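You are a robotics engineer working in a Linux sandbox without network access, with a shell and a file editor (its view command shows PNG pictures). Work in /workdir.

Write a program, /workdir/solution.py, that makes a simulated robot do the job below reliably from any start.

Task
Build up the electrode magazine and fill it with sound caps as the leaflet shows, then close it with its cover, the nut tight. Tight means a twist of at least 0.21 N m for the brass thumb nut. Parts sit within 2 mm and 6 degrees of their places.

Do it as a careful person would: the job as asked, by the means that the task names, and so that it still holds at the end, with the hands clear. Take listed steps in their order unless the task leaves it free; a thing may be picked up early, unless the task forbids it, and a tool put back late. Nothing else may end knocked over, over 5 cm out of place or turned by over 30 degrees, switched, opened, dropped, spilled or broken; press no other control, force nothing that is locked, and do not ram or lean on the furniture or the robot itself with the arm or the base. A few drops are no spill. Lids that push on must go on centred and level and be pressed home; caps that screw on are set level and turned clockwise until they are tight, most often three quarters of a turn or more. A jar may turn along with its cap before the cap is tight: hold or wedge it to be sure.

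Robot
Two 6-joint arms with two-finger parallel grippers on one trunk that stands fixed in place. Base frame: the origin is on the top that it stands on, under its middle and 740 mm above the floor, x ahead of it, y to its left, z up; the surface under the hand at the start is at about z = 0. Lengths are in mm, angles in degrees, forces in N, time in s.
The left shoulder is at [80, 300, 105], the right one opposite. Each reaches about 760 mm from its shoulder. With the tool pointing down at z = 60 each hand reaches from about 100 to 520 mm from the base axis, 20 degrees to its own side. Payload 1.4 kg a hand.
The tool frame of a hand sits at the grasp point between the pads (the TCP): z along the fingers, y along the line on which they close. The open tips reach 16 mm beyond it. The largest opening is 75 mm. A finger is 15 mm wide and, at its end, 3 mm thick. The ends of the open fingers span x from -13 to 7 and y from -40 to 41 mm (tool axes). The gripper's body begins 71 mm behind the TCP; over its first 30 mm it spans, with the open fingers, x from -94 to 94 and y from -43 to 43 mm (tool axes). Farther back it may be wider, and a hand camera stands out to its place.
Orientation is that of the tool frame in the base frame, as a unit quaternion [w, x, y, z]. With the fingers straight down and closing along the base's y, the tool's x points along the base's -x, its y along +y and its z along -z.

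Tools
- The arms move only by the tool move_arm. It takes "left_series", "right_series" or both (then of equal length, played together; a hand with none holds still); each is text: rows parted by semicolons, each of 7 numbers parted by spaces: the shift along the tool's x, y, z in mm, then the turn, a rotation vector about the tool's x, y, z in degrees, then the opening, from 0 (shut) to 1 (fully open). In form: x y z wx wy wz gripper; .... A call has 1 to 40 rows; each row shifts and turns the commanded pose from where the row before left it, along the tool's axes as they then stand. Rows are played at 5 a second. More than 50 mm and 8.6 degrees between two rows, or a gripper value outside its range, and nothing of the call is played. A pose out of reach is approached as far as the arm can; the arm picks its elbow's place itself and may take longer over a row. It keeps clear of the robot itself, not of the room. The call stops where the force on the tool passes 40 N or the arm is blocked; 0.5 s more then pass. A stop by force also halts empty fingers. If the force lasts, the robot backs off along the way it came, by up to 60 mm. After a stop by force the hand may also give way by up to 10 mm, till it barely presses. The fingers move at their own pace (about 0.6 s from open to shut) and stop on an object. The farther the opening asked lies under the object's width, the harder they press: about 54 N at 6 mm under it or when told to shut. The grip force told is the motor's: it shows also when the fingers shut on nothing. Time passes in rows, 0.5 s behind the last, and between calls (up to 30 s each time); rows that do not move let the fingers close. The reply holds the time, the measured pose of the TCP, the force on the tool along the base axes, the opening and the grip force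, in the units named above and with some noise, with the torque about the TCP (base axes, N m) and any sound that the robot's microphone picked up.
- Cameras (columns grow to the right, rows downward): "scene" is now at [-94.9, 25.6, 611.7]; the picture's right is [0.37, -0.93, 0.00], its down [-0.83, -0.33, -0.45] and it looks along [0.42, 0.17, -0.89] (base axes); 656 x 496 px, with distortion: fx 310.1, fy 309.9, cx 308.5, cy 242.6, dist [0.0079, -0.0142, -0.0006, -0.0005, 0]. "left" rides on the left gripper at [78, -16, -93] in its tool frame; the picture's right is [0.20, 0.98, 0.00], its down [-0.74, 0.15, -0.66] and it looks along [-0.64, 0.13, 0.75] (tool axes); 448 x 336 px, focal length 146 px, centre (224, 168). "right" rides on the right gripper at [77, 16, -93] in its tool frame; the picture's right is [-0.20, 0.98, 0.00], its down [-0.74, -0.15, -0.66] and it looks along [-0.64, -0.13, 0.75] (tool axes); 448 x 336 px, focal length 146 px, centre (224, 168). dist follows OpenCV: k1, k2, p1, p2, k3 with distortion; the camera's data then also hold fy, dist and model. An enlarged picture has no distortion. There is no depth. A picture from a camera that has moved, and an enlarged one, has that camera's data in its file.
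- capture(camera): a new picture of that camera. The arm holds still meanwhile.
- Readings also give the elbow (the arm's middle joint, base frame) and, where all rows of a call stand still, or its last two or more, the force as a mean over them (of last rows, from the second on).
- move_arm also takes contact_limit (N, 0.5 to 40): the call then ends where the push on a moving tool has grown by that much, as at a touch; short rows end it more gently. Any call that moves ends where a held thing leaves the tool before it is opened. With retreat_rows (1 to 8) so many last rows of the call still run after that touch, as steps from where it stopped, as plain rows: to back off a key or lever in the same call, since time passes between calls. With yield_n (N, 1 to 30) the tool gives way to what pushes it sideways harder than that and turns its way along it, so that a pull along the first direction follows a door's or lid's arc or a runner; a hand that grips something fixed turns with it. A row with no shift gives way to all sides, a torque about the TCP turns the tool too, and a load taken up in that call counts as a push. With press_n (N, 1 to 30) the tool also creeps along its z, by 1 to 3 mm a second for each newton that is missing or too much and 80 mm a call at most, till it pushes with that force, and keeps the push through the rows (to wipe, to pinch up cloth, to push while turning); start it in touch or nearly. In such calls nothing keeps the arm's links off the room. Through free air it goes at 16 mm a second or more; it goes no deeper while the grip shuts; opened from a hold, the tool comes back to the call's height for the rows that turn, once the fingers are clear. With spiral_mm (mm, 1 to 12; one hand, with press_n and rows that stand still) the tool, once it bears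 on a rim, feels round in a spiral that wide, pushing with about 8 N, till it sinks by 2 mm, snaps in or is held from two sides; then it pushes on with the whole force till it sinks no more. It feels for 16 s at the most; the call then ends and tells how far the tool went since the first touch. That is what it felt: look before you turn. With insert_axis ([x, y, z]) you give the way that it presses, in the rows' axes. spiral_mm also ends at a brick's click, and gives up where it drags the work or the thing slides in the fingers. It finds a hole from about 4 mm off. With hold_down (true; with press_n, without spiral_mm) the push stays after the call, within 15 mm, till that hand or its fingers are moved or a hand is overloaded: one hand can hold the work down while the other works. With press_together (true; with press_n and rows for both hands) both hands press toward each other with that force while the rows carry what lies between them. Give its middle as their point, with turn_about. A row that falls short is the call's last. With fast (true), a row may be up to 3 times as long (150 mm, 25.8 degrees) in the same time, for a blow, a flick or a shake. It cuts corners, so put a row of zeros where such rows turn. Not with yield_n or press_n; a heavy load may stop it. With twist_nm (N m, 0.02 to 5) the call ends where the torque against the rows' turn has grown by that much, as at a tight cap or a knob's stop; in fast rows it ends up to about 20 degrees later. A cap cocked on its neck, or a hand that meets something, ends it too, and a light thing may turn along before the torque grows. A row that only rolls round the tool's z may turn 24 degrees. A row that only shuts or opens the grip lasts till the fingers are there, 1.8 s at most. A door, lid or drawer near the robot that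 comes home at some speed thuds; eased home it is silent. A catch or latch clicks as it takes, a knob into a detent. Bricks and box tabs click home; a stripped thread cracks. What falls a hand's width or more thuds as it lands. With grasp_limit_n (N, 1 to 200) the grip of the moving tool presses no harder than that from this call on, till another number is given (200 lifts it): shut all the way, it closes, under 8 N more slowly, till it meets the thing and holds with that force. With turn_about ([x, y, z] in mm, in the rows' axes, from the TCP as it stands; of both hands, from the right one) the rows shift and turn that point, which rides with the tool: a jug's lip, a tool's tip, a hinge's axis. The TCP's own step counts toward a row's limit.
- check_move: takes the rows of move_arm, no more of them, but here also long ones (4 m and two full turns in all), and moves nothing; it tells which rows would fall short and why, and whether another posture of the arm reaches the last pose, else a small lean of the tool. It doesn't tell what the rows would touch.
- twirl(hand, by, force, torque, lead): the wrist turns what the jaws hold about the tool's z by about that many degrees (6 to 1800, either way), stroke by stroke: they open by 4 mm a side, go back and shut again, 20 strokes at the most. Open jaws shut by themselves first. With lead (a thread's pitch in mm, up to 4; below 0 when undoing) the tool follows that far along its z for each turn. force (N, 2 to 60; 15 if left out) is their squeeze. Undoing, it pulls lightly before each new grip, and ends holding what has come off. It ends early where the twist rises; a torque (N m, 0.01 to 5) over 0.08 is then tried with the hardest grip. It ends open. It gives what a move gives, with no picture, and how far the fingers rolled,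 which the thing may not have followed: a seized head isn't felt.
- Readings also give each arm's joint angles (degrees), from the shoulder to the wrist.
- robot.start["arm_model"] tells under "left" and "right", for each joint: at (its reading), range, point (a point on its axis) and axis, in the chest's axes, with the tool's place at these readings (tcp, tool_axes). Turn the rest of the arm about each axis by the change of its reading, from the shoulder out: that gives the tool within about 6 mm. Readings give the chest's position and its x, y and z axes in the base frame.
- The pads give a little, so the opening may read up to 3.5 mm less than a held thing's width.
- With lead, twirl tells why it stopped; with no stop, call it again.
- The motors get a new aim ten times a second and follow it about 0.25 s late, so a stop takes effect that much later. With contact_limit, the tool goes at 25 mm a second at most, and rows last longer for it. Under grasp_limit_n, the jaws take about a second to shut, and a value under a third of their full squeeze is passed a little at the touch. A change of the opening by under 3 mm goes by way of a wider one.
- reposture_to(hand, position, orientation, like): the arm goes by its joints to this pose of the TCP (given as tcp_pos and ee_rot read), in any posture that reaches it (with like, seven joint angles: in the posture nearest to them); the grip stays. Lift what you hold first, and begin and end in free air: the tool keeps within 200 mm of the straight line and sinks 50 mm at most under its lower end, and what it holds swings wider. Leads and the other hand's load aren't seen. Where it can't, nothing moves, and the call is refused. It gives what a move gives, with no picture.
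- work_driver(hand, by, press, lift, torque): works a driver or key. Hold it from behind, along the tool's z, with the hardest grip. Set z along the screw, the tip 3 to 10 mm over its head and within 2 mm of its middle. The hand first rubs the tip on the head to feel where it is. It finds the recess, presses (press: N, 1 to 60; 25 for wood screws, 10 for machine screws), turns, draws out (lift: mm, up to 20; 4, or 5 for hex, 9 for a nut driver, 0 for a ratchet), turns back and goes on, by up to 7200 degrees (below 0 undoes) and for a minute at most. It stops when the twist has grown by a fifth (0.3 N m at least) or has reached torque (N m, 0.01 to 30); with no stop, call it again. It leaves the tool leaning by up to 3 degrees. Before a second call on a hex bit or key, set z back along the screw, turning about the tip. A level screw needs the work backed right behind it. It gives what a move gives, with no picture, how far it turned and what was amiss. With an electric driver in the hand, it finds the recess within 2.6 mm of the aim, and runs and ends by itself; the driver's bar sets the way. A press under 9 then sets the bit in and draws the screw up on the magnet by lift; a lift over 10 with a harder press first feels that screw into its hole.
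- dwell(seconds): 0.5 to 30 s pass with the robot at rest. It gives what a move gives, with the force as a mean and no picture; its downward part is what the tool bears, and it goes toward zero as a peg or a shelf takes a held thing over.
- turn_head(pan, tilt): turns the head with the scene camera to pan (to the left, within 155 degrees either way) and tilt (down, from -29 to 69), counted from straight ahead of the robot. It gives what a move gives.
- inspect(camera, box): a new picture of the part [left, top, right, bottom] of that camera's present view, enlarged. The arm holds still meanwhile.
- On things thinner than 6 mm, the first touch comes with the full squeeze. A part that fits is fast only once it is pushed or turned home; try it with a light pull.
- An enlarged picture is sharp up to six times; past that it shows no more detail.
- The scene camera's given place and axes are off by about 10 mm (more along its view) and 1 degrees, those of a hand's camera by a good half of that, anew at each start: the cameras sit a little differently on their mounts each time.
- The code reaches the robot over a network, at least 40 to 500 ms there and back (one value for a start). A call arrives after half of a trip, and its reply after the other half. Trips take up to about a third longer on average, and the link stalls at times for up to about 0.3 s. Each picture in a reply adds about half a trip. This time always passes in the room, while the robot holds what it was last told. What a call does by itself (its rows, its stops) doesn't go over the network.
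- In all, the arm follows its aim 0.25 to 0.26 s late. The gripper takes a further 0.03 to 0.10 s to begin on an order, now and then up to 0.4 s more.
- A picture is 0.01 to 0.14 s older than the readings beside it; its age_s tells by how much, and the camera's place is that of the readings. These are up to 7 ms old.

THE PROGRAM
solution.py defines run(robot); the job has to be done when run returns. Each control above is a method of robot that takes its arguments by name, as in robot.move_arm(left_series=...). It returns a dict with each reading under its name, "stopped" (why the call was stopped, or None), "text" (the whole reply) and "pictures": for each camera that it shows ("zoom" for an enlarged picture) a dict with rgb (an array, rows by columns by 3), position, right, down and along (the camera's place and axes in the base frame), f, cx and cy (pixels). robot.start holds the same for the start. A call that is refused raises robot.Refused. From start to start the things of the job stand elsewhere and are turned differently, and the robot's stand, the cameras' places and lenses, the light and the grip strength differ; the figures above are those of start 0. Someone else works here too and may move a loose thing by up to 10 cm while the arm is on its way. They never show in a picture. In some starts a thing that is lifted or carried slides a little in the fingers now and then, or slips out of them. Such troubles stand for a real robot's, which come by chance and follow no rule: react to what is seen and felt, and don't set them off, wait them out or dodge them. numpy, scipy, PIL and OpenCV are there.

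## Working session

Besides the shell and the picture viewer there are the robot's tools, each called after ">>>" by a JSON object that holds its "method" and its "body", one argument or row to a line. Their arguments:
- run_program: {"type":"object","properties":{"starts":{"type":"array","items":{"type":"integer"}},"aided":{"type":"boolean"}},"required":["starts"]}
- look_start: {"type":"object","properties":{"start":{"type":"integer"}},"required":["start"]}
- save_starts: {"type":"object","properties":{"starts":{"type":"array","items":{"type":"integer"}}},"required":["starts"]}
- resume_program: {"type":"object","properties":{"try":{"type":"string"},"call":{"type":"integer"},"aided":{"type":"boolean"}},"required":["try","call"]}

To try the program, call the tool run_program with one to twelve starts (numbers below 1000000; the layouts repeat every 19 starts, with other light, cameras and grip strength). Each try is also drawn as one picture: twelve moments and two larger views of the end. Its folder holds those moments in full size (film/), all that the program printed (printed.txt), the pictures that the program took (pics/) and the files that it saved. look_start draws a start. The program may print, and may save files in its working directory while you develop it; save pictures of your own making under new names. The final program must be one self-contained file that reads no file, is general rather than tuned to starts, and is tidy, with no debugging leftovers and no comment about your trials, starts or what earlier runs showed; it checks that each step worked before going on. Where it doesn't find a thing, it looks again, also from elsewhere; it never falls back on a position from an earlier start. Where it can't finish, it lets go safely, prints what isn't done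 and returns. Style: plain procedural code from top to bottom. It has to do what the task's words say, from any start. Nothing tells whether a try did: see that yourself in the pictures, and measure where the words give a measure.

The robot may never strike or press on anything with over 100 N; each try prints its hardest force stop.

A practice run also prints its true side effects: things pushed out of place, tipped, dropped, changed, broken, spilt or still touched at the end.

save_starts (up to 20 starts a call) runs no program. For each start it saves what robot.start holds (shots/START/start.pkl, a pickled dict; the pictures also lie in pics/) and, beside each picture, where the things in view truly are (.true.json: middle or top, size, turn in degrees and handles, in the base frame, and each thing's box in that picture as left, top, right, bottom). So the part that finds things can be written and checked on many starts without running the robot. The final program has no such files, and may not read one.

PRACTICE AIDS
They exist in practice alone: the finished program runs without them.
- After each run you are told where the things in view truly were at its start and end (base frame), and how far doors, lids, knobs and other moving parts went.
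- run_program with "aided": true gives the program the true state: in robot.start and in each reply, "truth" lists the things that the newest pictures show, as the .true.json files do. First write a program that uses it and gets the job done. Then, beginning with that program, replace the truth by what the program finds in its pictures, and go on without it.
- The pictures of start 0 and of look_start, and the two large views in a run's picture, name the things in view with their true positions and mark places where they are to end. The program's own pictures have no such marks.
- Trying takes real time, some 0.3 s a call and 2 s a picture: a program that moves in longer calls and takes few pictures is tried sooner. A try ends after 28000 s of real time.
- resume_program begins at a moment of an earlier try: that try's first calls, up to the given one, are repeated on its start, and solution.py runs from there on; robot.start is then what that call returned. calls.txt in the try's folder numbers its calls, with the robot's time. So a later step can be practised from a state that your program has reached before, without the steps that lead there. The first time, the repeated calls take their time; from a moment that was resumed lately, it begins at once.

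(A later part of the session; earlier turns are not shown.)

```bash
cd /workdir; cat src/p8_plan.py; cat src/p9_handle.py
```

```text
# ---------------------------------------------------------------------------------------------
# Planning. A hold is the pose of a part in the tool's frame.
# ---------------------------------------------------------------------------------------------

WIDTH = {"copper": 16, "silver": 16, "red": 19, "nut": 32, "cover": 32, "carrier": 36}
GRIP_HEIGHT = {"copper": 7, "silver": 7, "red": 11.5, "nut": 7.5, "cover": 6, "carrier": 12}
ENTRY = {"copper": 9, "silver": 9, "red": 9, "nut": 11, "cover": 27, "carrier": 52}
PAD = np.array([0.0, 0.0, 11.0])
GRASP_GAP, RELEASE_GAP, HOVER = 13, 8, 45
TILTS = [(tilt, 0) for tilt in (0, -10, -20, -30, 8, 16, 24, 31, 37, 42, 46, 50)]
FAR_TILTS = [(tilt, side * roll) for side in (-1, 1)
             for tilt, roll in ((52, 8), (54, 14), (56, 20), (58, 26), (61, 32), (64, 39), (68, 47))]


def lifted(hand, poses, rise):
    """Tool poses raised straight up, or, far out, swung up about the shoulder."""
    out = poses[..., :3, 3] - SHOULDER[hand]
    reach = length(out[..., :2])
    pivot = shift(*SHOULDER[hand]) @ turn(2, heading(out)) @ shift(*LINKS[1])
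    swung = pivot @ turn(1, -rise / reach) @ np.linalg.inv(pivot) @ poses
    return np.where(np.asarray(reach > 490)[..., None, None], swung, shift(z=rise) @ poses)


def pose_costs(job, hand, poses, opening, rises):
    """How awkward each tool pose and the way up from it are; infinite if they can't be done."""
    balls = hand_balls(hand, opening)
    costs, good = np.full(len(poses), np.inf), np.arange(len(poses))
    room, gap, own = np.full((3, len(poses)), np.inf)
    for rise in rises[::-1]:
        tools = lifted(hand, poses[good], rise)
        q = rough_joints(job, hand, tools)
        room[good] = np.minimum(room[good], joint_room(q) / DEG)
        reached = room[good] > 0.5
        good, q, centres = good[reached], q[reached], place(tools[reached], balls[:, :3])
        above = ground_gap(job, centres, balls[:, 3] + 2 * (balls[:, 3] > 10))
        own[good] = np.minimum(own[good], own_gap(hand, q, centres, balls[:, 3]))
        gap[good] = np.min([gap[good], clearance(job, centres, balls[:, 3] + 3 * (balls[:, 3] > 10), 1.5), 3 * above,
                            clearance(job, link_balls(hand, q)[:, 5:], 48), own[good] + 25], 0)
        good = good[gap[good] > 0.5]
    costs[good] = 20 / (room[good] + 4) + 16 / (gap[good] + 0.5) + np.maximum(12 - own[good], 0) / 3
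    return costs


def squared_hold(hold, kind):
    """A hold as the shut fingers make it: centred between the pads and in line with them."""
    upright = turn(1, np.arctan2(hold[0, 2], hold[2, 2]))
    if kind == "carrier":
        upright = upright @ turn(2, heading((np.linalg.inv(upright) @ hold)[:3, 0]))
    return shift(*place(hold, [12 * UP])[0] * [1, 0, 1]) @ upright @ shift(z=-12)


def grasp_poses(hand, thing):
    """Tool poses in which a part might be gripped, with a cost of each."""
    kind, pose = thing.kind, thing.pose
    if is_lying(pose):
        yaws, tilts = heading(pose[:3, 2]) + np.array([0, np.pi]), [(tilt, 0) for tilt in range(-35, 51, 5)]
        centre = place(pose, [(16 if kind == "red" else 9.5) * UP])[0]
        lowest = centre[2] - 5
    else:
        yaws = heading(pose[:3, 3] - SHOULDER[hand]) + DEG * np.arange(0, 360, 10)
        tilts = TILTS + FAR_TILTS * (kind != "carrier")
        centre, lowest = pose[:3, 3], pose[2, 3] + GRIP_HEIGHT[kind]
    yaw, tilt, roll = np.array([(yaw, *DEG * np.array(pair)) for yaw in yaws for pair in tilts]).T
    tools = tool_turn(yaw, tilt, roll)
    tips = np.vstack([finger_points(FINGER_HULLS[0][:4], WIDTH[kind] + GRASP_GAP, side) for side in (-1, 1)])
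    tools[:, :2, 3] = centre[:2] - tools[:, :2, :3] @ PAD
    tools[:, 2, 3] = lowest - place(tools, tips)[..., 2].min(1) - np.minimum(12 * np.abs(roll), 4 - (kind == "cover") * 3)
    return tools, (tilt / (25 * DEG)) ** 2 * (not is_lying(pose)) + np.abs(roll) / (2 * DEG)


def seat_options(job, hand, kind, hold, seat, slack=0):
    """Poses of a part on its seat that the hand can bring about, with their costs."""
    if abs(np.arctan2(hold[0, 2], -hold[2, 2])) > ((2 if kind == "nut" else 32) + slack) * DEG:
        return seat[None], np.array([np.inf])
    goals = seat @ turn(2, DEG * np.arange(0, 1 if kind == "carrier" else 360, 15))
    tools = goals @ np.linalg.inv(hold)
    costs = pose_costs(job, hand, tools, WIDTH[kind] + RELEASE_GAP, (4, 15, ENTRY[kind] + 18))
    return goals, costs + np.nan_to_num(rough_joints(job, hand, tools)[:, 5]) ** 2


def nearer_hand(job):
    return min(SIDE, key=lambda hand: length(job.fixed["housing"][:3, 3] - SHOULDER[hand]))


def free_spots(job, thing):
    """Places on the plain top where a part may be set down, with a cost of each."""
    gaps = np.min([distance_to(~job.plain), *job.room.values()], 0) - STEPS[thing.kind][0][0]
    points, gaps = MAP_POINTS[::12, ::12].reshape(-1, 3), gaps[::12, ::12].ravel()
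    reach = length((points - SHOULDER[nearer_hand(job)])[:, :2])
    costs = (100 / np.clip(gaps, 1, 70) + np.maximum(np.abs(reach - 310) - 80, 0) / 12
             + length(points - job.fixed["housing"][:3, 3]) / 300)
    usable = (gaps > 12) & (points[:, 0] > 90) & (length(points - thing.pose[:3, 3] * [1, 1, 0]) > 60 * (not is_lying(thing.pose)))
    return points[usable], costs[usable]


def relay_options(job, hand, thing, hold, spots):
    """Poses in which a held part can be set down on its foot, upright or nearly, with their costs."""
    points, spot_costs = spots
    spot_costs = spot_costs + np.maximum(length((points - SHOULDER[hand])[:, :2]) - 560, 0) / 10
    best = np.argsort(spot_costs)[:120:6]
    leans = [0] if thing.kind == "carrier" else [0, -8, 8, -15, 15, -21, 21]
    index, yaw, tip = (grid.ravel() for grid in np.meshgrid(best, DEG * np.arange(0, 360, 20), DEG * np.array(leans)))
    goals = turn(2, yaw) @ turn(1, tip)
    goals[:, :3, 3] = points[index] + np.outer(STEPS[thing.kind][0][0] * np.abs(np.sin(tip)), UP)
    tilts = np.pi - lean(goals @ np.linalg.inv(hold))
    costs = spot_costs[index] + (tip / (7 * DEG)) ** 2
    possible = tilts < 53 * DEG
    goals, costs = goals[possible], costs[possible]
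    return goals, costs + pose_costs(job, hand, goals @ np.linalg.inv(hold), WIDTH[thing.kind] + RELEASE_GAP, (0, HOVER))


def plan_grasp(job, thing, seat):
    """The hand and tool pose with which to take a part: for its seat if possible, else for a relay."""
    map_room(job, thing)
    spots, grasps, plans = free_spots(job, thing), [], []
    for hand in SIDE:
        tools, costs = grasp_poses(hand, thing)
        costs += pose_costs(job, hand, tools, WIDTH[thing.kind] + GRASP_GAP, (0, 15, HOVER))
        for failed, width in job.failed_grasps:
            costs += 40 * np.exp(-(length(step_between(failed, tools) / POSE_UNITS) / width) ** 2)
        grasps += [(costs[index], hand, tools[index]) for index in np.flatnonzero(costs < np.inf)]
    tried = set()
    for cost, hand, tool in sorted(grasps, key=lambda grasp: grasp[0]):
        hold = squared_hold(np.linalg.inv(tool) @ thing.pose, thing.kind)
        alike = (hand, *np.round(hold[:3, :3], 2).ravel())
        if alike in tried or (plans and cost > min(plan[0] for plan in plans)):
            continue
        tried.add(alike)
        onward = seat_options(job, hand, thing.kind, hold, seat)[1].min()
        if onward == np.inf and len(spots[0]) and (not plans or cost + 14 < min(plan[0] for plan in plans)):
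            onward = 12 + relay_options(job, hand, thing, hold, spots)[1].min(initial=np.inf)
        if onward < np.inf:
            plans.append((cost + onward + 1.5 * (hand != nearer_hand(job)), hand, tool))
    return min(plans, key=lambda plan: plan[0])[1:] if plans else None


def held_balls(job, hand):
    arm = job.arms[hand]
    if arm.part is None:
        return np.zeros((0, 4))
    radius = STEPS[arm.part.kind][0][0]
    rim = np.vstack([circle(share * (radius - 6), 6 * UP, 16)[:, :3] for share in (0.5, 1)])
    return np.column_stack([place(hold_of(job, hand), rim), np.full(len(rim), 7)])


def hold_of(job, hand):
    return camera_mount(job, hand) @ job.arms[hand].seen


def path_gap(job, hand, path):
    """The least gap to things along a path of joint readings, counted larger near its ends."""
    arm = job.arms[hand]
    q = np.vstack([np.linspace(a, b, 30) for a, b in zip([arm.q] + path, path)])
    tools = true_tool(hand, job.errors, q, np.array([0, 9, 5.5, 0.7, 0, 0]), 0)
    balls = np.vstack([hand_balls(hand, max(arm.opening, arm.grip * FULL_OPENING)), held_balls(job, hand)])
    centres = place(tools, balls[:, :3])
    gaps = np.min([clearance(job, centres, balls[:, 3]), ground_gap(job, centres, balls[:, 3]),
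                   clearance(job, link_balls(hand, q)[:, 5:], 48), own_gap(hand, q, centres, balls[:, 3]) + 10], 0)
    from_ends = np.minimum(*(length(tools[:, :3, 3] - tools[end, :3, 3]) for end in (0, -1)))
    return (gaps + np.maximum(16 - from_ends / 2, 0)).min()


def raised_joints(hand, q, rise):
    reach = length((forward(hand, q)[:3, 3] - SHOULDER[hand])[:2])
    return q - rise / max(reach, 250) * np.eye(6)[1]


def folded_joints(q):
    return FOLDED + q * [1, 0, 0, 0, 0, 0]


def travel(job, hand, goal, opening=None, onward=()):
    """Go to joint readings by the simplest way that keeps clear of things, if the way onward is open too."""
    q = job.arms[hand].q
    paths = [[goal]] + [[raised_joints(hand, q, rise), raised_joints(hand, goal, rise), goal] for rise in (45, 90)]
    paths += [[raised_joints(hand, q, 60), folded_joints(q), folded_joints(goal), raised_joints(hand, goal, 60), goal]]
    if job.arms[hand].parked:
        paths = [paths[-1][1:]]
    gaps = np.array([min(path_gap(job, hand, path), 18) - 0.1 * index for index, path in enumerate(paths)])
    for index in np.argsort(-gaps):
        if gaps[index] > min(gaps.max() - 1, 6) and is_allowed(job, hand, paths[index] + list(onward), opening):
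            job.arms[hand].parked = False
            return follow(job, hand, paths[index], opening, rest=2)
    return False


def park(job, hand):
    arm = job.arms[hand]
    if not arm.parked:
        goal = PARKED * [SIDE[hand], 1, 1, 1, 1, 1]
        arm.parked = follow(job, hand, [raised_joints(hand, arm.q, 60), folded_joints(arm.q), folded_joints(goal), goal])
    return arm.parked


# ---------------------------------------------------------------------------------------------
# Looking with a hand's camera, picking up, setting down and putting in
# ---------------------------------------------------------------------------------------------

def body_points(kind, pose):
    """Points round a part, each step of it in its own array."""
    bottoms = [0] + [top for _, top in STEPS[kind]]
    return [place(pose, np.vstack([circle(radius, height * UP, 20)[:, :3] for height in (bottom, top)]))
            for (radius, top), bottom in zip(STEPS[kind], bottoms)]


def look(job, hand, points, margin=8):
    view = snap(job, hand, points, margin)
    hide_gripper(job, view)
    return view


def look_at_magazine(job, hand, tries=3000):
    """Measure where the hand is against the housing, or against the carrier once that is in."""
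    arm = job.arms[hand]
    name = "carrier" if "carrier" in job.fixed else "housing"
    extent = circle(72, 8 * UP, 16)[:, :3] if name == "carrier" else np.vstack([PLATE_CORNERS, SPINDLE_TOP * UP])
    view = look(job, hand, place(job.fixed[name], extent), 8 if arm.known else 40)
    to_camera = np.linalg.inv(camera_pose(view, job.errors))
    in_front = [(thing.kind, to_camera @ thing.pose) for thing in job.seated if thing.kind in RING_KINDS]
    for kind, pose in in_front:
        hide(view, place(pose, np.vstack([circle(STEPS[kind][0][0], z * UP, 12)[:, :3] for z in (9, 21)])), 2)
    if arm.part is not None:
        for points in body_points(arm.part.kind, arm.seen)[arm.part.kind == "cover":]:
            hide(view, points)
    return find(job, view, name, None, 0.4, tries=tries)


def viewpoints(job, hand, centre, distances):
    """Joint readings from which a hand's camera sees a point past the fingers, with a cost of each."""
    yaw, tilt, roll, distance = (grid.ravel() for grid in np.meshgrid(
        heading(centre - SHOULDER[hand]) + DEG * np.arange(-60, 61, 20), DEG * np.arange(-10, 46, 11),
        DEG * np.array([-50, 0, 50]), distances))
    tools = tool_turn(yaw, tilt, roll)
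    sight = tools[:, :3, :3] @ [-0.24, 0, 0.97]
    tools[:, :3, 3] = centre - tools[:, :3, :3] @ MOUNT[hand][:3, 3] - distance[:, None] * sight
    map_room(job)
    balls, q = hand_balls(hand, FULL_OPENING), rough_joints(job, hand, tools)
    centres = place(tools, balls[:, :3])
    usable = ((joint_room(q) > 6 * DEG) & (clearance(job, centres, balls[:, 3]) > 45)
              & (own_gap(hand, q, centres, balls[:, 3]) > 30))
    return q[usable], (np.abs(q[:, 4:]).sum(1) + np.abs(distance - distances[1]) / 100)[usable]


def calibrate(job, hand):
    """Learn an arm's errors from its fingers and from views of the magazine out of unlike postures."""
    arm = job.arms[hand]
    q, costs = viewpoints(job, hand, job.fixed["housing"][:3, 3] + 25 * UP, (210, 260, 330))
    unlike, found, fingers = np.full(len(q), 9.0), 0, False
    for _ in range(min(12, len(q))):
        goal = q[np.argmax(unlike - 0.1 * costs)]
        unlike = np.minimum(unlike, length((q - goal) * [2, 2, 2, 1, 1, 0.6]))
        if travel(job, hand, goal, FULL_OPENING):
            fingers = fingers or find_fingers(job, hand)
            found += look_at_magazine(job, hand, 3000 if arm.known else 15000) is not None
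            arm.known = found >= 2
        if found == 6:
            break
    return arm.known


def search_with_hands(job, kind):
    """Look over the work top with the hand cameras until a part of a kind turns up."""
    centres = [centre for _, row in TILE_ROWS for centre in row if job.searchable[patch([centre], TILE / 2)].sum() > 2500]
    for hand in (nearer_hand(job), OTHER[nearer_hand(job)]):
        if not (park(job, OTHER[hand]) and (job.arms[hand].known or calibrate(job, hand))):
            continue
        for centre in [centre for centre in centres if SIDE[hand] * centre[1] >= 0]:
            q, costs = viewpoints(job, hand, centre, (300, 360, 430))
            if not any(travel(job, hand, goal, FULL_OPENING) for goal in q[np.argsort(costs)[:9:4]]):
                continue
            tiles = [(centre, look(job, hand, circle(TILE * 0.83, centre, 4)[:, :3], 0))]
            things = find_small_parts(job, tiles) if kind in PROFILES else find_discs(job, top_picture(job, tiles), hand)
            for thing in things:
                if thing.kind == kind and thing.support > 0.35 and not thing.misses:
                    job.loose = [other for other in job.loose if length(middle(other) - middle(thing)) > 15] + [thing]
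                    return


def look_at_part(job, hand, thing, doubt):
    """Measure a loose part anew. With a large doubt, whether it stands or lies is asked anew too."""
    view = look(job, hand, np.vstack(body_points(thing.kind, thing.pose) + [middle(thing) + 3 * doubt * np.array(
        [[1, 1, 0], [1, -1, 0], [-1, 1, 0], [-1, -1, 0]])]))
    least = 0.25 if thing.kind == "silver" else 0.35
    if thing.kind in RING_KINDS and doubt > 2:
        fit = find_resting(job, view, thing.kind, thing.eye, middle(thing), least, doubt)
    else:
        spread = on_the_top(thing.pose, doubt, 1.5 if thing.kind == "carrier" else 0.01)
        if is_lying(thing.pose):
            centre = shift(*middle(thing)) @ turn(2, heading(thing.pose[:3, 2]))
            spread = spread_about(thing.pose, centre, [doubt, doubt, 0.7, 0.01, 4, 4])
        fit = find(job, view, thing.kind, [(thing.pose, spread)], least)
    if fit:
        thing.pose = fit.found
    return fit


def look_at_held(job, hand, doubt=1.0):
    """Measure how the held part sits before the hand's camera. Its distance is a mean of all looks since it slid."""
    arm, hold = job.arms[hand], hold_of(job, hand)
    kind = arm.part.kind
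    view = look(job, hand, np.vstack(body_points(kind, tool_pose(job, hand) @ hold)), 6)
    spread = spread_about(hold, shift(*PAD), np.array([1.3, 0.5, 1.3, 0.7, 2.5, 0.7]) * doubt)
    fits = search(view, lambda eye: outline_of(kind, eye), [(arm.seen, spread, 0)])
    if not fits or fits[0].support < 0.3:
        return None
    before, arm.seen = arm.seen[:3, 3], fits[0].pose.copy()
    scale = length(before) / length(arm.seen[:3, 3])
    arm.looks = arm.looks + 1 if length(scale * arm.seen[:3, 3] - before) < 0.8 else 1
    arm.seen[:3, 3] *= scale + (1 - scale) / arm.looks
    return fits[0]


def learn_from_touch(job, hand, height):
    """Set the held part's distance from the camera right, knowing that its foot stands at a height."""
    arm = job.arms[hand]
    camera = tool_pose(job, hand) @ camera_mount(job, hand)
    scale = (height - camera[2, 3]) / ((camera @ arm.seen)[2, 3] - camera[2, 3])
    if abs(scale - 1) < 0.04:
        arm.seen[:3, 3] *= scale
        arm.looks = 12


def is_holding(job, hand):
    arm = job.arms[hand]
    return -4.5 < arm.opening - WIDTH[arm.part.kind] < 5


def move_tool(job, hand, pose, rises, opening=None, stride=15.0):
    """Move through a tool pose raised by each of some heights."""
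    path = [exact_joints(job, hand, lifted(hand, pose, rise)) for rise in rises]
    return joint_room(np.array(path)).min() > -2 * DEG and follow(job, hand, path, opening, stride, 2, True)


def pick(job, hand, thing, grasp):
    """Take a part with a planned tool pose. Tells 'held', 'moved' (plan anew) or 'lost'."""
    arm, planned, opening = job.arms[hand], thing.pose, WIDTH[thing.kind] + GRASP_GAP
    resync(job, hand)
    if not travel(job, hand, rough_joints(job, hand, lifted(hand, grasp, HOVER)), opening + 8, [rough_joints(job, hand, grasp)]):
        job.failed_grasps.append((grasp, 20))
        return "moved"
    if not look_at_part(job, hand, thing, 6):
        job.failed_grasps.append((grasp, 25))
        job.empty_spots.append((planned[:3, 3], thing.kind))
        return "lost"
    if np.abs(planned - thing.pose)[:3, 2].max() > 0.3 or length((planned - thing.pose)[:3, 3]) > 12:
        return "moved"
    for rises in ((30, 16), (8, 0), (0,), (0,), None):
        twist = heading(thing.pose[:3, 2]) - heading(planned[:3, 2]) if is_lying(planned) else 0.0
        tool = shift(*place(thing.pose, [10 * UP])[0]) @ turn(2, twist) @ shift(*-place(planned, [10 * UP])[0]) @ grasp
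        miss = np.abs(step_between(tool, tool_pose(job, hand))[:3])
        if rises is None or np.all(miss < [1.5, 2.5, 1.5]) or not move_tool(job, hand, tool, rises, opening):
            break
        look_at_part(job, hand, thing, 2)
    if np.all(miss < 5) and grip(job, hand, thing):
        return "held"
    job.failed_grasps.append((grasp, 15))
    if arm.part is None:
        follow(job, hand, [], opening, rest=2)
        move_tool(job, hand, tool, (12, HOVER))
    return "lost"


def grip(job, hand, thing):
    """Shut the fingers on a part, lift it and see that it came along."""
    arm = job.arms[hand]
    arm.part, arm.taken_at, arm.looks = thing, tool_pose(job, hand), 1
    arm.seen = np.linalg.inv(camera_mount(job, hand)) @ squared_hold(np.linalg.inv(arm.taken_at) @ thing.pose, thing.kind)
    follow(job, hand, [], 0.0, rest=2)
    if not is_holding(job, hand):
        arm.part = None
        return False
    job.loose = [other for other in job.loose if other is not thing]
    return move_tool(job, hand, arm.taken_at, (12, HOVER)) and is_holding(job, hand) and look_at_held(job, hand, 1.5)


def let_go(job, hand, rise=HOVER):
    arm = job.arms[hand]
    opening = WIDTH[arm.part.kind] + RELEASE_GAP
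    follow(job, hand, [], opening, rest=2)
    arm.part = None
    return move_tool(job, hand, tool_pose(job, hand), (12, 25, rise))


def set_down(job, hand):
    """Set the held part on a free place from where it is easier to take, or else back where it was."""
    arm = job.arms[hand]
    thing, hold = arm.part, hold_of(job, hand)
    goals, costs = relay_options(job, hand, thing, hold, free_spots(job, thing))
    for goal in [goals[index] for index in np.argsort(costs)[:12:3] if costs[index] < np.inf] + [None]:
        tool = arm.taken_at if goal is None else goal @ np.linalg.inv(hold)
        if not travel(job, hand, rough_joints(job, hand, lifted(hand, tool, HOVER)), onward=[rough_joints(job, hand, tool)]):
            continue
        if goal is not None:
            look_at_held(job, hand)
            tool = shift(*(goal - tool @ hold_of(job, hand))[:3, 3]) @ tool
            thing.pose = shift(*goal[:2, 3]) @ turn(2, heading(goal[:3, 0]))
        if move_tool(job, hand, tool, (20, 8, -1.5)):
            thing.relays, thing.eye = thing.relays + 1, thing.pose[:3, 3] + 500 * UP
            job.loose.append(thing)
            return let_go(job, hand)
    return False


def held_offset(job, hand, seat):
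    """Where the foot of the held part is, in the frame of a seat."""
    return (np.linalg.inv(seat) @ tool_pose(job, hand) @ hold_of(job, hand))[:3, 3]


def line_up(job, hand, goal_of, tolerance):
    """Bring the held part over the mouth of its seat, so that the shoulder alone can lower it in."""
    arm = job.arms[hand]
    entry = ENTRY[arm.part.kind]

    def tool(rise):
        return goal_of() @ shift(z=rise) @ np.linalg.inv(hold_of(job, hand))

    for _ in range(4):
        if not travel(job, hand, rough_joints(job, hand, tool(entry + 20)), onward=[rough_joints(job, hand, tool(2))]):
            return False
        if not (look_at_magazine(job, hand) and (look_at_held(job, hand) or look_at_held(job, hand, 3))):
            forget(job, (hand, "wobble"))
            continue
        mouth = exact_joints(job, hand, tool(entry - 2))
        if joint_room(mouth) < -2 * DEG or not follow(job, hand, [raised_joints(hand, mouth, rise) for rise in (16, 8)],
                                                      stride=15, rest=2, learn=True):
            return False
        for _ in range(3):
            seen = look_at_magazine(job, hand)
            miss = aim(job, hand, hold_of(job, hand)[:3, 3], place(goal_of(), [(entry - 2) * UP])[0], tolerance)
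            if miss < 1.6 * tolerance:
                break
        planned = hold_of(job, hand)
        if seen and miss < 3 * tolerance and look_at_held(job, hand) and length((hold_of(job, hand) - planned)[:3, 3]) < 0.8:
            return True
    return False


def put_in(job, hand, goal_of):
    """Lower the held part into its seat, still holding it. It is in if it gets down far enough."""
    kind = job.arms[hand].part.kind
    small = kind in RING_KINDS
    for _ in range(5):
        if not line_up(job, hand, goal_of, 0.7 if small else 1.0):
            return False
        lower(job, hand, hold_of(job, hand)[:3, 3], goal_of()[2, 3] + ENTRY[kind] - 8)
        look_at_magazine(job, hand)
        if not small and held_offset(job, hand, goal_of())[2] < ENTRY[kind] - 4:
            move_tool(job, hand, goal_of() @ np.linalg.inv(hold_of(job, hand)), np.linspace(ENTRY[kind] - 10, 0, 4), stride=9)
            lower(job, hand, hold_of(job, hand)[:3, 3], goal_of()[2, 3])
            look_at_magazine(job, hand)
            look_at_held(job, hand)
        if not is_holding(job, hand):
            return False
        height = held_offset(job, hand, goal_of())[2]
        if height < (4.8 if small else 3.0):
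            return True
        if small:
            learn_from_touch(job, hand, goal_of()[2, 3] + 7.8)
        move_tool(job, hand, tool_pose(job, hand), np.linspace(5, ENTRY[kind] + 15 - height, 3))
    return False


def is_in_ring(job, hand, thing):
    """Whether a cap is seen standing in its ring."""
    def upper_outline(eye):
        rows = outline_of(thing.kind, eye)
        return rows[rows[:, 2] > 9]

    view = look(job, hand, np.vstack(body_points(thing.kind, thing.pose)), 10)
    spread = spread_about(thing.pose, thing.pose, [0.6, 0.6, 0.6, 1, 1, 0.01])
    return find(job, view, thing.kind, [(thing.pose, spread)], 0.3, outline=upper_outline, tries=500)
```

```bash
cd /workdir; cat src/pa_nut.py src/pz_run.py; cat dev/rec.py; cat t53.py; cat ed.py lib.py
```

```text
# ---------------------------------------------------------------------------------------------
# Screwing on the nut
# ---------------------------------------------------------------------------------------------

NUT_HOLD = shift(z=16 + GRIP_HEIGHT["nut"]) @ turn(1, np.pi)
NUT_SEAT = DISH_FLOOR + 41
TIGHT = 0.21  # N m


def nut_pose(job, yaw, height):
    return job.fixed["housing"] @ shift(z=height) @ turn(2, yaw)


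def stroke_yaws(job, hand):
    """The longest run of headings through which the hand can turn the nut clockwise."""
    yaws = -DEG * np.arange(0, 720, 10)
    tools = nut_pose(job, yaws, NUT_SEAT) @ np.linalg.inv(NUT_HOLD)
    possible = np.isfinite(pose_costs(job, hand, tools, WIDTH["nut"] + 16, (2, 15)))
    return yaws[largest_part(possible & (np.abs(rough_joints(job, hand, tools)[:, 5]) < 108 * DEG))]


def turn_hand(job, hand, yaws, height, hold, stride=5.0, **limits):
    path = [exact_joints(job, hand, nut_pose(job, yaw, height) @ np.linalg.inv(hold)) for yaw in yaws]
    return follow(job, hand, path, stride=stride, rest=2, **limits)


def nut_height(job, hand):
    """Height of the held nut's foot above the work top, or None if it isn't seen on the spindle."""
    if look_at_magazine(job, hand) and look_at_held(job, hand):
        offset = held_offset(job, hand, job.fixed["housing"])
        if length(offset[:2]) < 3:
            return offset[2]
    return None


def start_thread(job, hand, yaws):
    """Set the nut on the spindle and turn it, lightly pressed, until it holds against a pull."""
    for _ in range(5):
        if not line_up(job, hand, lambda: nut_pose(job, yaws[0], NUT_SEAT), 0.5):
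            return False
        lower(job, hand, hold_of(job, hand)[:3, 3], SPINDLE_TOP - 5)
        height = nut_height(job, hand)
        if height and height < SPINDLE_TOP - 0.5:
            turn_hand(job, hand, yaws, height - 6, hold_of(job, hand), twist_nm=0.45)
        yaw = heading((np.linalg.inv(job.fixed["housing"]) @ tool_pose(job, hand) @ hold_of(job, hand))[:3, 0])
        turn_hand(job, hand, [yaw], SPINDLE_TOP + 5, hold_of(job, hand))
        height = nut_height(job, hand)
        if height and height < SPINDLE_TOP - 2:
            return turn_hand(job, hand, [yaw], height, hold_of(job, hand))
    return False


def regrip_nut(job, hand, yaws, height):
    """Open the fingers, turn them back to the start of a stroke and shut them on the nut again."""
    arm = job.arms[hand]
    done = [heading((np.linalg.inv(nut_pose(job, yaw, 0)) @ tool_pose(job, hand) @ NUT_HOLD)[:3, 0]) for yaw in yaws]
    follow(job, hand, [], WIDTH["nut"] + 18, rest=2)
    part, arm.part = arm.part, None
    turn_hand(job, hand, yaws[np.argmin(np.abs(done))::-1], height + 1, NUT_HOLD, 15.0)
    look_at_magazine(job, hand)
    aim(job, hand, NUT_HOLD[:3, 3], nut_pose(job, 0, height)[:3, 3], 1.5)
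    lower(job, hand, NUT_HOLD[:3, 3], height + 0.5)
    follow(job, hand, [], 0.0, rest=2)
    arm.part = part
    arm.seen = np.linalg.inv(tool_pose(job, hand) @ camera_mount(job, hand)) @ nut_pose(job, yaws[0], height)
    return is_holding(job, hand)


def twist_felt(job, hand):
    """The twist that the hand puts on what it holds, as a mean of some readings."""
    twists = []
    for _ in range(2):
        note(job, job.robot.dwell(seconds=0.5))
        twists.append(job.arms[hand].twist)
    return np.mean(twists)


def tighten(job, hand, yaws, height, free):
    """Turn the nut on in small steps. Returns the most twist beyond that of the free nut."""
    most = 0.0
    for angle in np.arange(2, 25, 2):
        turn_hand(job, hand, [yaws[0] - angle * DEG], height - 1, hold_of(job, hand))
        most = max(most, twist_felt(job, hand) - free)
        if most > 1.8 * TIGHT or (angle > 10 and most < 0.1):
            break
    return most


def run_down(job, hand, yaws):
    """Run the started nut down stroke by stroke. Returns whether it ends on the cover and tight."""
    height, free, rounds = nut_height(job, hand) or SPINDLE_TOP - 5, [0.12], 0
    for _ in range(400 // len(yaws)):
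        if not regrip_nut(job, hand, yaws, height):
            continue
        if turn_hand(job, hand, yaws, height - 1, hold_of(job, hand), twist_nm=0.3):
            free.append(job.arms[hand].twist)
            height = nut_height(job, hand) or height
            if free[-1] < np.median(free[:-1]) + 0.2:
                continue
        if regrip_nut(job, hand, yaws, height):
            twist = tighten(job, hand, yaws, height, np.median(free))
            height = nut_height(job, hand) or height
            rounds += twist > 0.1
            if twist > 1.8 * TIGHT or rounds == 3:
                return twist > 1.2 * TIGHT and height < NUT_SEAT + 2
    return False


# ---------------------------------------------------------------------------------------------
# The job, step by step
# ---------------------------------------------------------------------------------------------

ORDER = {"carrier": "cap carrier", "red": "red end stop", "copper": "copper cap", "silver": "silver cap",
         "cover": "clear cover", "nut": "thumb nut"}
MOST_STEPS, MOST_SETBACKS = 70, 12
SEAT_HEIGHT = {"carrier": DISH_FLOOR, "cover": DISH_FLOOR + 25, "nut": NUT_SEAT}


def seat_pose(job, kind, ring=None):
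    if kind in SEAT_HEIGHT:
        return job.fixed["housing"] @ shift(z=SEAT_HEIGHT[kind])
    return job.fixed["carrier"] @ shift(*RING_CENTRES[ring, :2])


def free_rings(job, kind):
    taken = [thing.ring for thing in job.seated]
    return [ring for ring, wants in enumerate(RING_KINDS) if wants == kind and ring not in taken] or [None]


def seat_part(job, hand):
    """Put the held part in a seat, or, where the hand can't reach one, down for another grasp."""
    arm = job.arms[hand]
    thing, hold = arm.part, squared_hold(hold_of(job, hand), arm.part.kind)
    options = []
    for ring in free_rings(job, thing.kind):
        seat = seat_pose(job, thing.kind, ring)
        goals, costs = seat_options(job, hand, thing.kind, hold, seat, 5)
        options.append((costs.min(), ring, np.linalg.inv(seat) @ goals[np.argmin(costs)]))
    cost, thing.ring, turned = min(options, key=lambda option: option[0])
    if cost == np.inf:
        return set_down(job, hand)
    if thing.kind == "nut":
        yaws = stroke_yaws(job, hand)
        if len(yaws) < 5 or not start_thread(job, hand, yaws):
            return False
        job.tight = run_down(job, hand, yaws)
    elif not put_in(job, hand, lambda: seat_pose(job, thing.kind, thing.ring) @ turned):
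        return False
    thing.pose = seat_pose(job, thing.kind, thing.ring)
    if thing.kind == "carrier":
        job.fixed["carrier"] = thing.pose
        forget(job, "carrier", spread=np.diag((POSE_UNITS * [0.5, 0.5, 0.2, 0.1, 0.1, 0.8]) ** 2))
    job.seated.append(thing)
    let_go(job, hand)
    if thing.kind in RING_KINDS:
        is_in_ring(job, hand, thing)
    return True


def fetch(job, kind):
    """Move one part of a kind a step on. Returns False where the work top has to be surveyed anew."""
    def candidates():
        return [thing for thing in job.loose if thing.kind == kind and thing.relays < 4]

    if all(thing.misses for thing in candidates()):
        search_with_hands(job, kind)
    seat = seat_pose(job, kind, free_rings(job, kind)[0])
    for thing in sorted(candidates(), key=lambda thing: length((thing.pose - seat)[:3, 3]) - 500 * min(thing.support, 0.6)
                        + 1000 * (thing.misses - (thing.relays > 0))):
        plan = plan_grasp(job, thing, seat)
        if plan:
            break
    else:
        return False
    hand, grasp = plan
    if not park(job, OTHER[hand]):
        return False
    if not job.arms[hand].known:
        return calibrate(job, hand)
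    outcome = pick(job, hand, thing, grasp)
    return outcome == "moved" or (outcome == "held" and seat_part(job, hand))


def clear_hands(job):
    """Set down what a hand still holds, and take both arms out of the way."""
    for hand, arm in job.arms.items():
        if arm.part is not None and is_holding(job, hand):
            set_down(job, hand)
        if arm.part is not None and not is_holding(job, hand):
            arm.part = None
        park(job, hand)


def run(robot):
    job, surveyed, setbacks = new_job(robot), False, 0
    for _ in range(MOST_STEPS):
        kind = next((kind for kind in ORDER if wanted(job, kind)), None)
        if kind is None or setbacks > MOST_SETBACKS:
            break
        if not surveyed:
            clear_hands(job)
        surveyed = (surveyed or survey(job)) and fetch(job, kind)
        setbacks += not surveyed
    clear_hands(job)
    for kind in ORDER:
        if wanted(job, kind):
            print(f"Not done: {wanted(job, kind)} x {ORDER[kind]} not in place.")
    if not job.tight:
        print("Not done: the nut is not tight.")


import pickle, time, traceback, functools
np.set_printoptions(precision=1, suppress=True, linewidth=200)
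DEV = SimpleNamespace(n=0, t=0, truth={}, job=None, out=None, depth=0, reply=None, fresh=[])
SHORT = {'black cap carrier': 'carrier', 'red end stop': 'red', 'domed copper cap': 'copper', 'pointed silver cap': 'silver',
         'clear magazine cover': 'cover', 'brass thumb nut': 'nut', 'burnt welding cap': 'burnt'}

def log(*a):
    DEV.out.write(f"{DEV.n:4d} {DEV.t:6.1f} " + "  " * DEV.depth + " ".join(f"{x:.2f}" if isinstance(x, (float, np.floating)) else str(x) for x in a) + "\n"); DEV.out.flush()

def pack(r):
    r = dict(r); r['pictures'] = {k: dict(p, rgb=cv2.imencode('.png', np.asarray(p['rgb']))[1]) for k, p in (r.get('pictures') or {}).items()}
    return r

def seen_reply(name, k, r):
    DEV.n += 1; DEV.t = r.get('time_s', DEV.t); DEV.reply = r
    if r.get('truth'): DEV.fresh = r['truth']
    if r.get('stopped'): log('STOPPED', name, r['stopped'], r.get('left_contact_force'), r.get('right_contact_force'))
    if name == 'twirl' or 'out of reach' in r.get('text', '') or 'fall short' in r.get('text', ''): log(name.upper(), [l for l in r['text'].split('\n') if not l.startswith(('left_', 'right_', 'chest', 'head', 'time'))], [r.get(h + n) for h in SIDE for n in ('_contact_force', '_torque') if not DEV.job.arms[h].parked])
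    if r.get('sound') or 'sound' in r.get('text', ''): log('SOUND', [l for l in r.get('text', '').split('\n') if 'sound' in l])

class Capped(BaseException): pass
DEV.cap, DEV.wall = 1900, 2300

class Recorder:
    def __init__(s, robot):
        s.robot, s.start, s.Refused, s.f = robot, robot.start, robot.Refused, open('rec.pkl', 'wb')
        pickle.dump(('start', {}, pack(robot.start)), s.f)
    def __getattr__(s, name):
        def call(**k):
            if DEV.n > DEV.cap or time.time() - DEV.t0 > DEV.wall: raise Capped()
            try: r = getattr(s.robot, name)(**k)
            except s.Refused as e:
                pickle.dump((name, k, str(e)), s.f); s.f.flush(); DEV.n += 1; log('REFUSED', name, e); raise
            pickle.dump((name, k, pack(r)), s.f); s.f.flush(); seen_reply(name, k, r)
            return r
        return call

def traced(name, before=None, after=None):
    f = globals()[name]
    @functools.wraps(f)
    def g(*a, **k):
        if before:
            log(name, *before(*a, **k)); DEV.depth += 1
        try: r = f(*a, **k)
        finally: DEV.depth -= bool(before)
        if after:
            x = after(r, *a, **k)
            if x is not None: log(name, '->', *x)
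        return r
    globals()[name] = g

def p3(pose): return pose[:3, 3]
def fitx(fit): return ('none',) if not fit else ('sup', fit.support, 'surp', fit.surprise, 'n', fit.count)
def true_near(kind, point):
    c = [t for t in DEV.fresh if SHORT.get(t['name']) == kind]
    if not c: return ''
    t = min(c, key=lambda t: length(np.array(t['centre']) - point))
    return f"true {t['centre']} tilt {t['tilt']}"
def heldx(job, hand):
    arm = job.arms[hand]
    if arm.part is None: return ()
    pose = tool_pose(job, hand) @ hold_of(job, hand)
    rel = np.linalg.inv(job.fixed['housing']) @ pose
    return ('rel', p3(rel), 'lean', lean(rel) / DEG, 'yaw', heading(rel[:3, 0]) / DEG, 'open', arm.opening, true_near(arm.part.kind, middle(SimpleNamespace(kind=arm.part.kind, pose=pose))))
def thingx(t): return (t.kind, middle(t), 'lean', round(float(lean(t.pose) / DEG), 1))
def keep(job): DEV.job = job; return None

traced('new_job', None, lambda r, *a: keep(r))
traced('survey', lambda job: (), lambda r, job: (r, 'housing', p3(job.fixed['housing']) if job.fixed else None, '; '.join(f"{t.kind} {middle(t).round().astype(int)} {'L' * int(is_lying(t.pose))} {t.support:.2f}" for t in job.loose)))
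traced('park', None, lambda r, job, hand: None if r else (hand, r))
traced('calibrate', lambda job, hand: (hand,), lambda r, job, hand: (r, 'zero', job.errors[SLOT[hand, 'zero']] / DEG, 'base', job.errors[SLOT[hand, 'base']] / POSE_UNITS, 'mount', job.errors[SLOT[hand, 'mount']] / POSE_UNITS))
traced('find_fingers', None, lambda r, *a: (r,))
traced('look_at_magazine', None, lambda r, job, hand, *a, **k: fitx(r) + ((step_between(r.prior, r.pose) / POSE_UNITS,) if r else ()) + heldx(job, hand))
traced('look_at_part', None, lambda r, job, hand, thing, *a: fitx(r) + ((step_between(r.prior, r.pose) / POSE_UNITS,) if r else ()) + thingx(thing) + (true_near(thing.kind, middle(thing)),))
traced('look_at_held', None, lambda r, job, hand, *a: fitx(r) + ((step_between(r.prior, r.pose) / POSE_UNITS,) if r else ()) + heldx(job, hand))
traced('plan_grasp', None, lambda r, job, thing, seat: thingx(thing) + ((r[0], 'tilt', (np.pi - lean(r[1])) / DEG, 'q', rough_joints(job, *r) / DEG) if r else ('none',)))
for _n in ('pick', 'set_down', 'put_in', 'let_go', 'seat_part'):
    traced(_n, lambda job, hand, *a, **k: (hand,), lambda r, *a, **k: (r,))
traced('move_tool', None, lambda r, job, hand, pose, rises, *a, **k: (r, np.array(rises), 'miss', p3(tool_pose(job, hand)) - p3(lifted(hand, pose, rises[-1])), 'F', DEV.reply.get(hand + '_contact_force')))
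for _n in ('line_up', 'run_down', 'start_thread', 'tighten'):
    traced(_n, lambda job, hand, *a, **k: (hand,), lambda r, *a, **k: (r,))
for _n in ('aim', 'lower', 'twist_felt', 'regrip_nut'):
    traced(_n, None, lambda r, *a, **k: (r,))
traced('turn_hand', None, lambda r, job, hand, *a, **k: (r, DEV.reply.get(hand + '_torque'), 'q6', job.arms[hand].q[5] / DEG))
traced('travel', None, lambda r, *a, **k: None if r else (r,))

traced('is_in_ring', None, lambda r, job, hand, thing: fitx(r) + ((step_between(r.prior, r.pose) / POSE_UNITS,) if r else ()) + (true_near(thing.kind, middle(thing)),))
traced('learn_from_touch', None, lambda r, job, hand, *a: heldx(job, hand))
traced('search_with_hands', lambda job, kind: (kind,), lambda r, job, kind: [thingx(t) + (round(t.support, 2),) for t in job.loose if t.kind == kind])
DEV.fails, DEV.skip = 0, set()
_fetch, _wanted = fetch, wanted
def wanted(job, kind): return 0 if kind in DEV.skip else _wanted(job, kind)
def fetch(job, kind):
    n = len(job.seated); r = _fetch(job, kind)
    DEV.fails = 0 if len(job.seated) > n else DEV.fails + (not r)
    if DEV.fails >= 4:
        log('NOTE skip', kind); DEV.skip.add(kind); DEV.fails = 0
        if kind in ('carrier', 'cover'): raise Capped()
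    return r

real_run = run
def run(robot):
    DEV.out = open('log.txt', 'w'); t0 = DEV.t0 = time.time()
    try: real_run(Recorder(robot))
    except Capped: log('NOTE capped')
    except Exception:
        log(traceback.format_exc()); print(traceback.format_exc()[-600:])
    log('END', time.time() - t0)
exec(open('/workdir/lib.py').read())
import re,collections
S=[];why=collections.Counter()
for f in glob.glob('/workdir/runs/028_start*/guard.pkl'):
    for hand,case,opening,path,text,oq in pickle.load(open(f,'rb')):
        m=re.search(r'\(row (\d+): ([^;]*);',text)
        first=int(m.group(1)) if m else None
        why[(case,m.group(2) if m else text[:40], None if not m else first>9)]+=1
        S.append(dict(hand=hand,case=case,opening=opening,path=path,first=first,why=m.group(2) if m else '',text=text,oq=oq))
if __name__=='__main__':
    for k,v in sorted(why.items(),key=str): print(k,v)
    print(S[0]['text']);print(S[1]['text'])
    for case in ('own','mast','other'):
        G=[]
        for s in S:
            if s['case']==case and s['first'] and s['first']>10 and 'body' in s['why']:
                q=s['path'][s['first']-2:s['first']].mean(0)[None];b=hand_balls(s['hand'],s['opening']);c=place(forward(s['hand'],q),b[:,:3])
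                if case=='own': G.append(own_gap(s['hand'],q,c,b[:,3])[0])
                elif case=='mast': G.append((np.hypot(np.maximum(np.abs(c[0,:,0]+22.5)-22.5,0),c[0,:,1])-44-b[:,3]).min())
                else: G.append((length((c[0]-SHOULDER[OTHER[s['hand']]])[:,:2])-52-b[:,3]).min())
        print(case,len(G),np.percentile(G,[1,5,25,50,75,95,99]))
def sub(p,a,b):
    s=open(p).read();assert s.count(a)==1,(p,a,s.count(a));open(p,'w').write(s.replace(a,b))
def fn(p,name,text):
    """replace the whole top-level function"""
    import re
    s=open(p).read();a=s.index('def '+name+'(');m=re.search(r'\n\n\n(?=\S)',s[a:]);b=a+m.start()+1 if m else len(s)
    open(p,'w').write(s[:a]+text.strip('\n')+'\n'+s[b:] if text else s[:a]+s[b+2:])
import glob,pickle,json,time,sys
for f in sorted(glob.glob('/workdir/src/p*.py')): exec(compile(open(f).read(),f,'exec'))
np.set_printoptions(precision=2,suppress=True,linewidth=200)
def loadpic(path):
    c=json.load(open(path+'.json'))
    for k in ('position','right','down','along'): c[k]=np.array(c[k])
    c['rgb']=cv2.imread(path+'.png')[:,:,::-1].copy();return c
def dots(im,uv,col=(0,255,0),scale=1,r=12):
    for u,v in uv:
        if abs(u)<5000 and abs(v)<5000: cv2.circle(im,(int((u+.5)*scale*16-8),int((v+.5)*scale*16-8)),r,col,-1,cv2.LINE_AA,4)
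def big(rgb,scale=1): return cv2.resize(np.ascontiguousarray(rgb[:,:,::-1]).astype(np.uint8),None,fx=scale,fy=scale,interpolation=cv2.INTER_CUBIC)
def grid(ims,cols,path='/workdir/pics/a.png'):
    h=max(i.shape[0] for i in ims);w=max(i.shape[1] for i in ims);ims=[np.pad(i,((0,h-i.shape[0]),(0,w-i.shape[1]),(0,0))) for i in ims]
    while len(ims)%cols: ims.append(0*ims[0])
    cv2.imwrite(path,np.vstack([np.hstack(ims[i:i+cols]) for i in range(0,len(ims),cols)]))
```

```bash
cd /workdir; python3 t53.py; cat dev/exp28.py | head -70
```

```text
(np.str_('mast'), "the arm would meet the robot's body", False) 167
(np.str_('mast'), "the arm would meet the robot's body", True) 207
(np.str_('mast'), 'every row is in reach', None) 23
(np.str_('other'), "the arm would meet the robot's body", False) 72
(np.str_('other'), "the arm would meet the robot's body", True) 59
(np.str_('other'), 'every row is in reach', None) 23
(np.str_('own'), "the arm would meet the robot's body", False) 185
(np.str_('own'), "the arm would meet the robot's body", True) 713
(np.str_('own'), 'every row is in reach', None) 71
left hand would fall short: row 19, 20, 21, 22, 23, 24, 25, 26, 27, 28, 29, 30, 31, 32, 33, 34, 35, 36, 37, 38, 39 (row 19: the arm would meet the robot's body; short by 5.0 mm and 0.0 degrees; no clear posture reaches the last pose from here)
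left hand would fall short: row 22, 23, 24, 25, 26, 27, 28, 29, 30, 31, 32, 33, 34, 35, 36, 37, 38, 39 (row 22: the arm would meet the robot's body; short by 3.0 mm and 0.0 degrees; no clear posture reaches the last pose from here)
own 705 [-17.09 -10.46   0.81   8.68  21.99  39.5   47.14]
mast 206 [-42.42 -38.33 -23.57 -14.05  -5.91   8.07  15.25]
other 59 [-24.36 -17.94   9.31  25.95  40.75  50.82  85.67]


def guard_samples(job, seed):
    rnd = np.random.default_rng(seed); out = []
    for hand in SIDE:
        arm = job.arms[hand]; park(job, OTHER[hand])
        arm.parked = False
        follow(job, hand, [raised_joints(hand, arm.q, 60), folded_joints(arm.q), FOLDED], rest=2); resync(job, hand)
        n = 0
        while n < 190:
            case = rnd.choice(['own', 'own', 'mast', 'other'])
            centre = {'own': SHOULDER[hand], 'mast': np.zeros(3), 'other': SHOULDER[OTHER[hand]]}[case] * [1, 1, 0]
            a = rnd.uniform(-np.pi, np.pi); out_dir = np.array([np.cos(a), np.sin(a), 0])
            if out_dir[0] < -0.5: continue
            r = rnd.uniform(50, 130) if case != 'mast' else rnd.uniform(30, 100)
            p = centre + r * out_dir + UP * rnd.uniform(15, 70)
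            tool = tool_turn(rnd.uniform(-np.pi, np.pi), DEG * rnd.choice([0, 0, -10, -20, -30, 8, 16, 24, 31, 37, 42, 46, 50]), 0.0); tool[:3, 3] = p
            q = np.array([inverse(hand, shift(*out_dir * d) @ tool) for d in np.linspace(100, 0, 31)])
            ok = joint_room(q) > 1 * DEG
            k = np.argmin(ok) if not ok.all() else len(ok)
            if k < 16: continue
            q = q[:k]
            path = np.vstack([np.linspace(arm.command, folded_joints(q[0]), 4), np.linspace(folded_joints(q[0]), q[0], 7)[1:], q[1:]])
            steps = step_between(forward(hand, path[:-1]), forward(hand, path[1:])) / POSE_UNITS
            opening = rnd.choice([29, 45])
            rows = [" ".join(f"{v:.3f}" for v in (*s, opening / 75)) for s in steps]
            try: text = job.robot.robot.check_move(**{hand + "_series": ";".join(rows)})["text"]
            except job.robot.Refused as e: text = 'REFUSED ' + str(e)
            out.append((hand, case, opening, path[1:], text, job.arms[OTHER[hand]].q)); n += 1
        park(job, hand)
    pickle.dump(out, open('guard.pkl', 'wb'))


def real_run(robot):
    job = new_job(robot)
    seed = int(abs(robot.start['pictures']['scene']['f']) * 1000)
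    far = [t for t in robot.start['truth'] if t['name'] == 'clear magazine cover' and t['centre'][0] > 730]
    clear_hands(job)
    if not far:
        return guard_samples(job, seed)
    survey(job); hand = 'left'; calibrate(job, hand)
    thing = [t for t in job.loose if t.kind == 'cover'][0]
    for depth in ((12, 24), (24, 12), (36, 18))[seed % 3]:
        map_room(job, thing)
        out = (thing.pose[:3, 3] - SHOULDER[hand]) * [1, 1, 0]; out /= length(out)
        tool = tool_turn(heading(out), 44 * DEG)
        tool[:3, 3] = thing.pose[:3, 3] - 52 * out + 3 * UP - tool[:3, :3] @ [7, 0, 16]
        resync(job, hand)
        travel(job, hand, rough_joints(job, hand, lifted(hand, tool, HOVER)), 0.0)
        look_at_part(job, hand, thing, 6)
        tool[:3, 3] = thing.pose[:3, 3] - 52 * out + 3 * UP - tool[:3, :3] @ [7, 0, 16]
        move_tool(job, hand, tool, (20, 8))
        log('NOTE depth', depth)
        for d in (0, 20, 40, 60):
            q = exact_joints(job, hand, shift(*-d * out) @ tool)
            follow(job, hand, [raised_joints(hand, q, -depth)], stride=8, rest=1)
            job.robot.capture(camera=hand)
            log('  d', d, place(tool_pose(job, hand), [[7, 0, 16]])[0], DEV.reply.get('left_contact_force'), true_near('cover', thing.pose[:3, 3]))
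        move_tool(job, hand, shift(*-60 * out) @ tool, (10, HOVER))
        thing.pose = shift(*-50 * out) @ thing.pose
        look_at_part(job, hand, thing, 20)
    park(job, hand)
```

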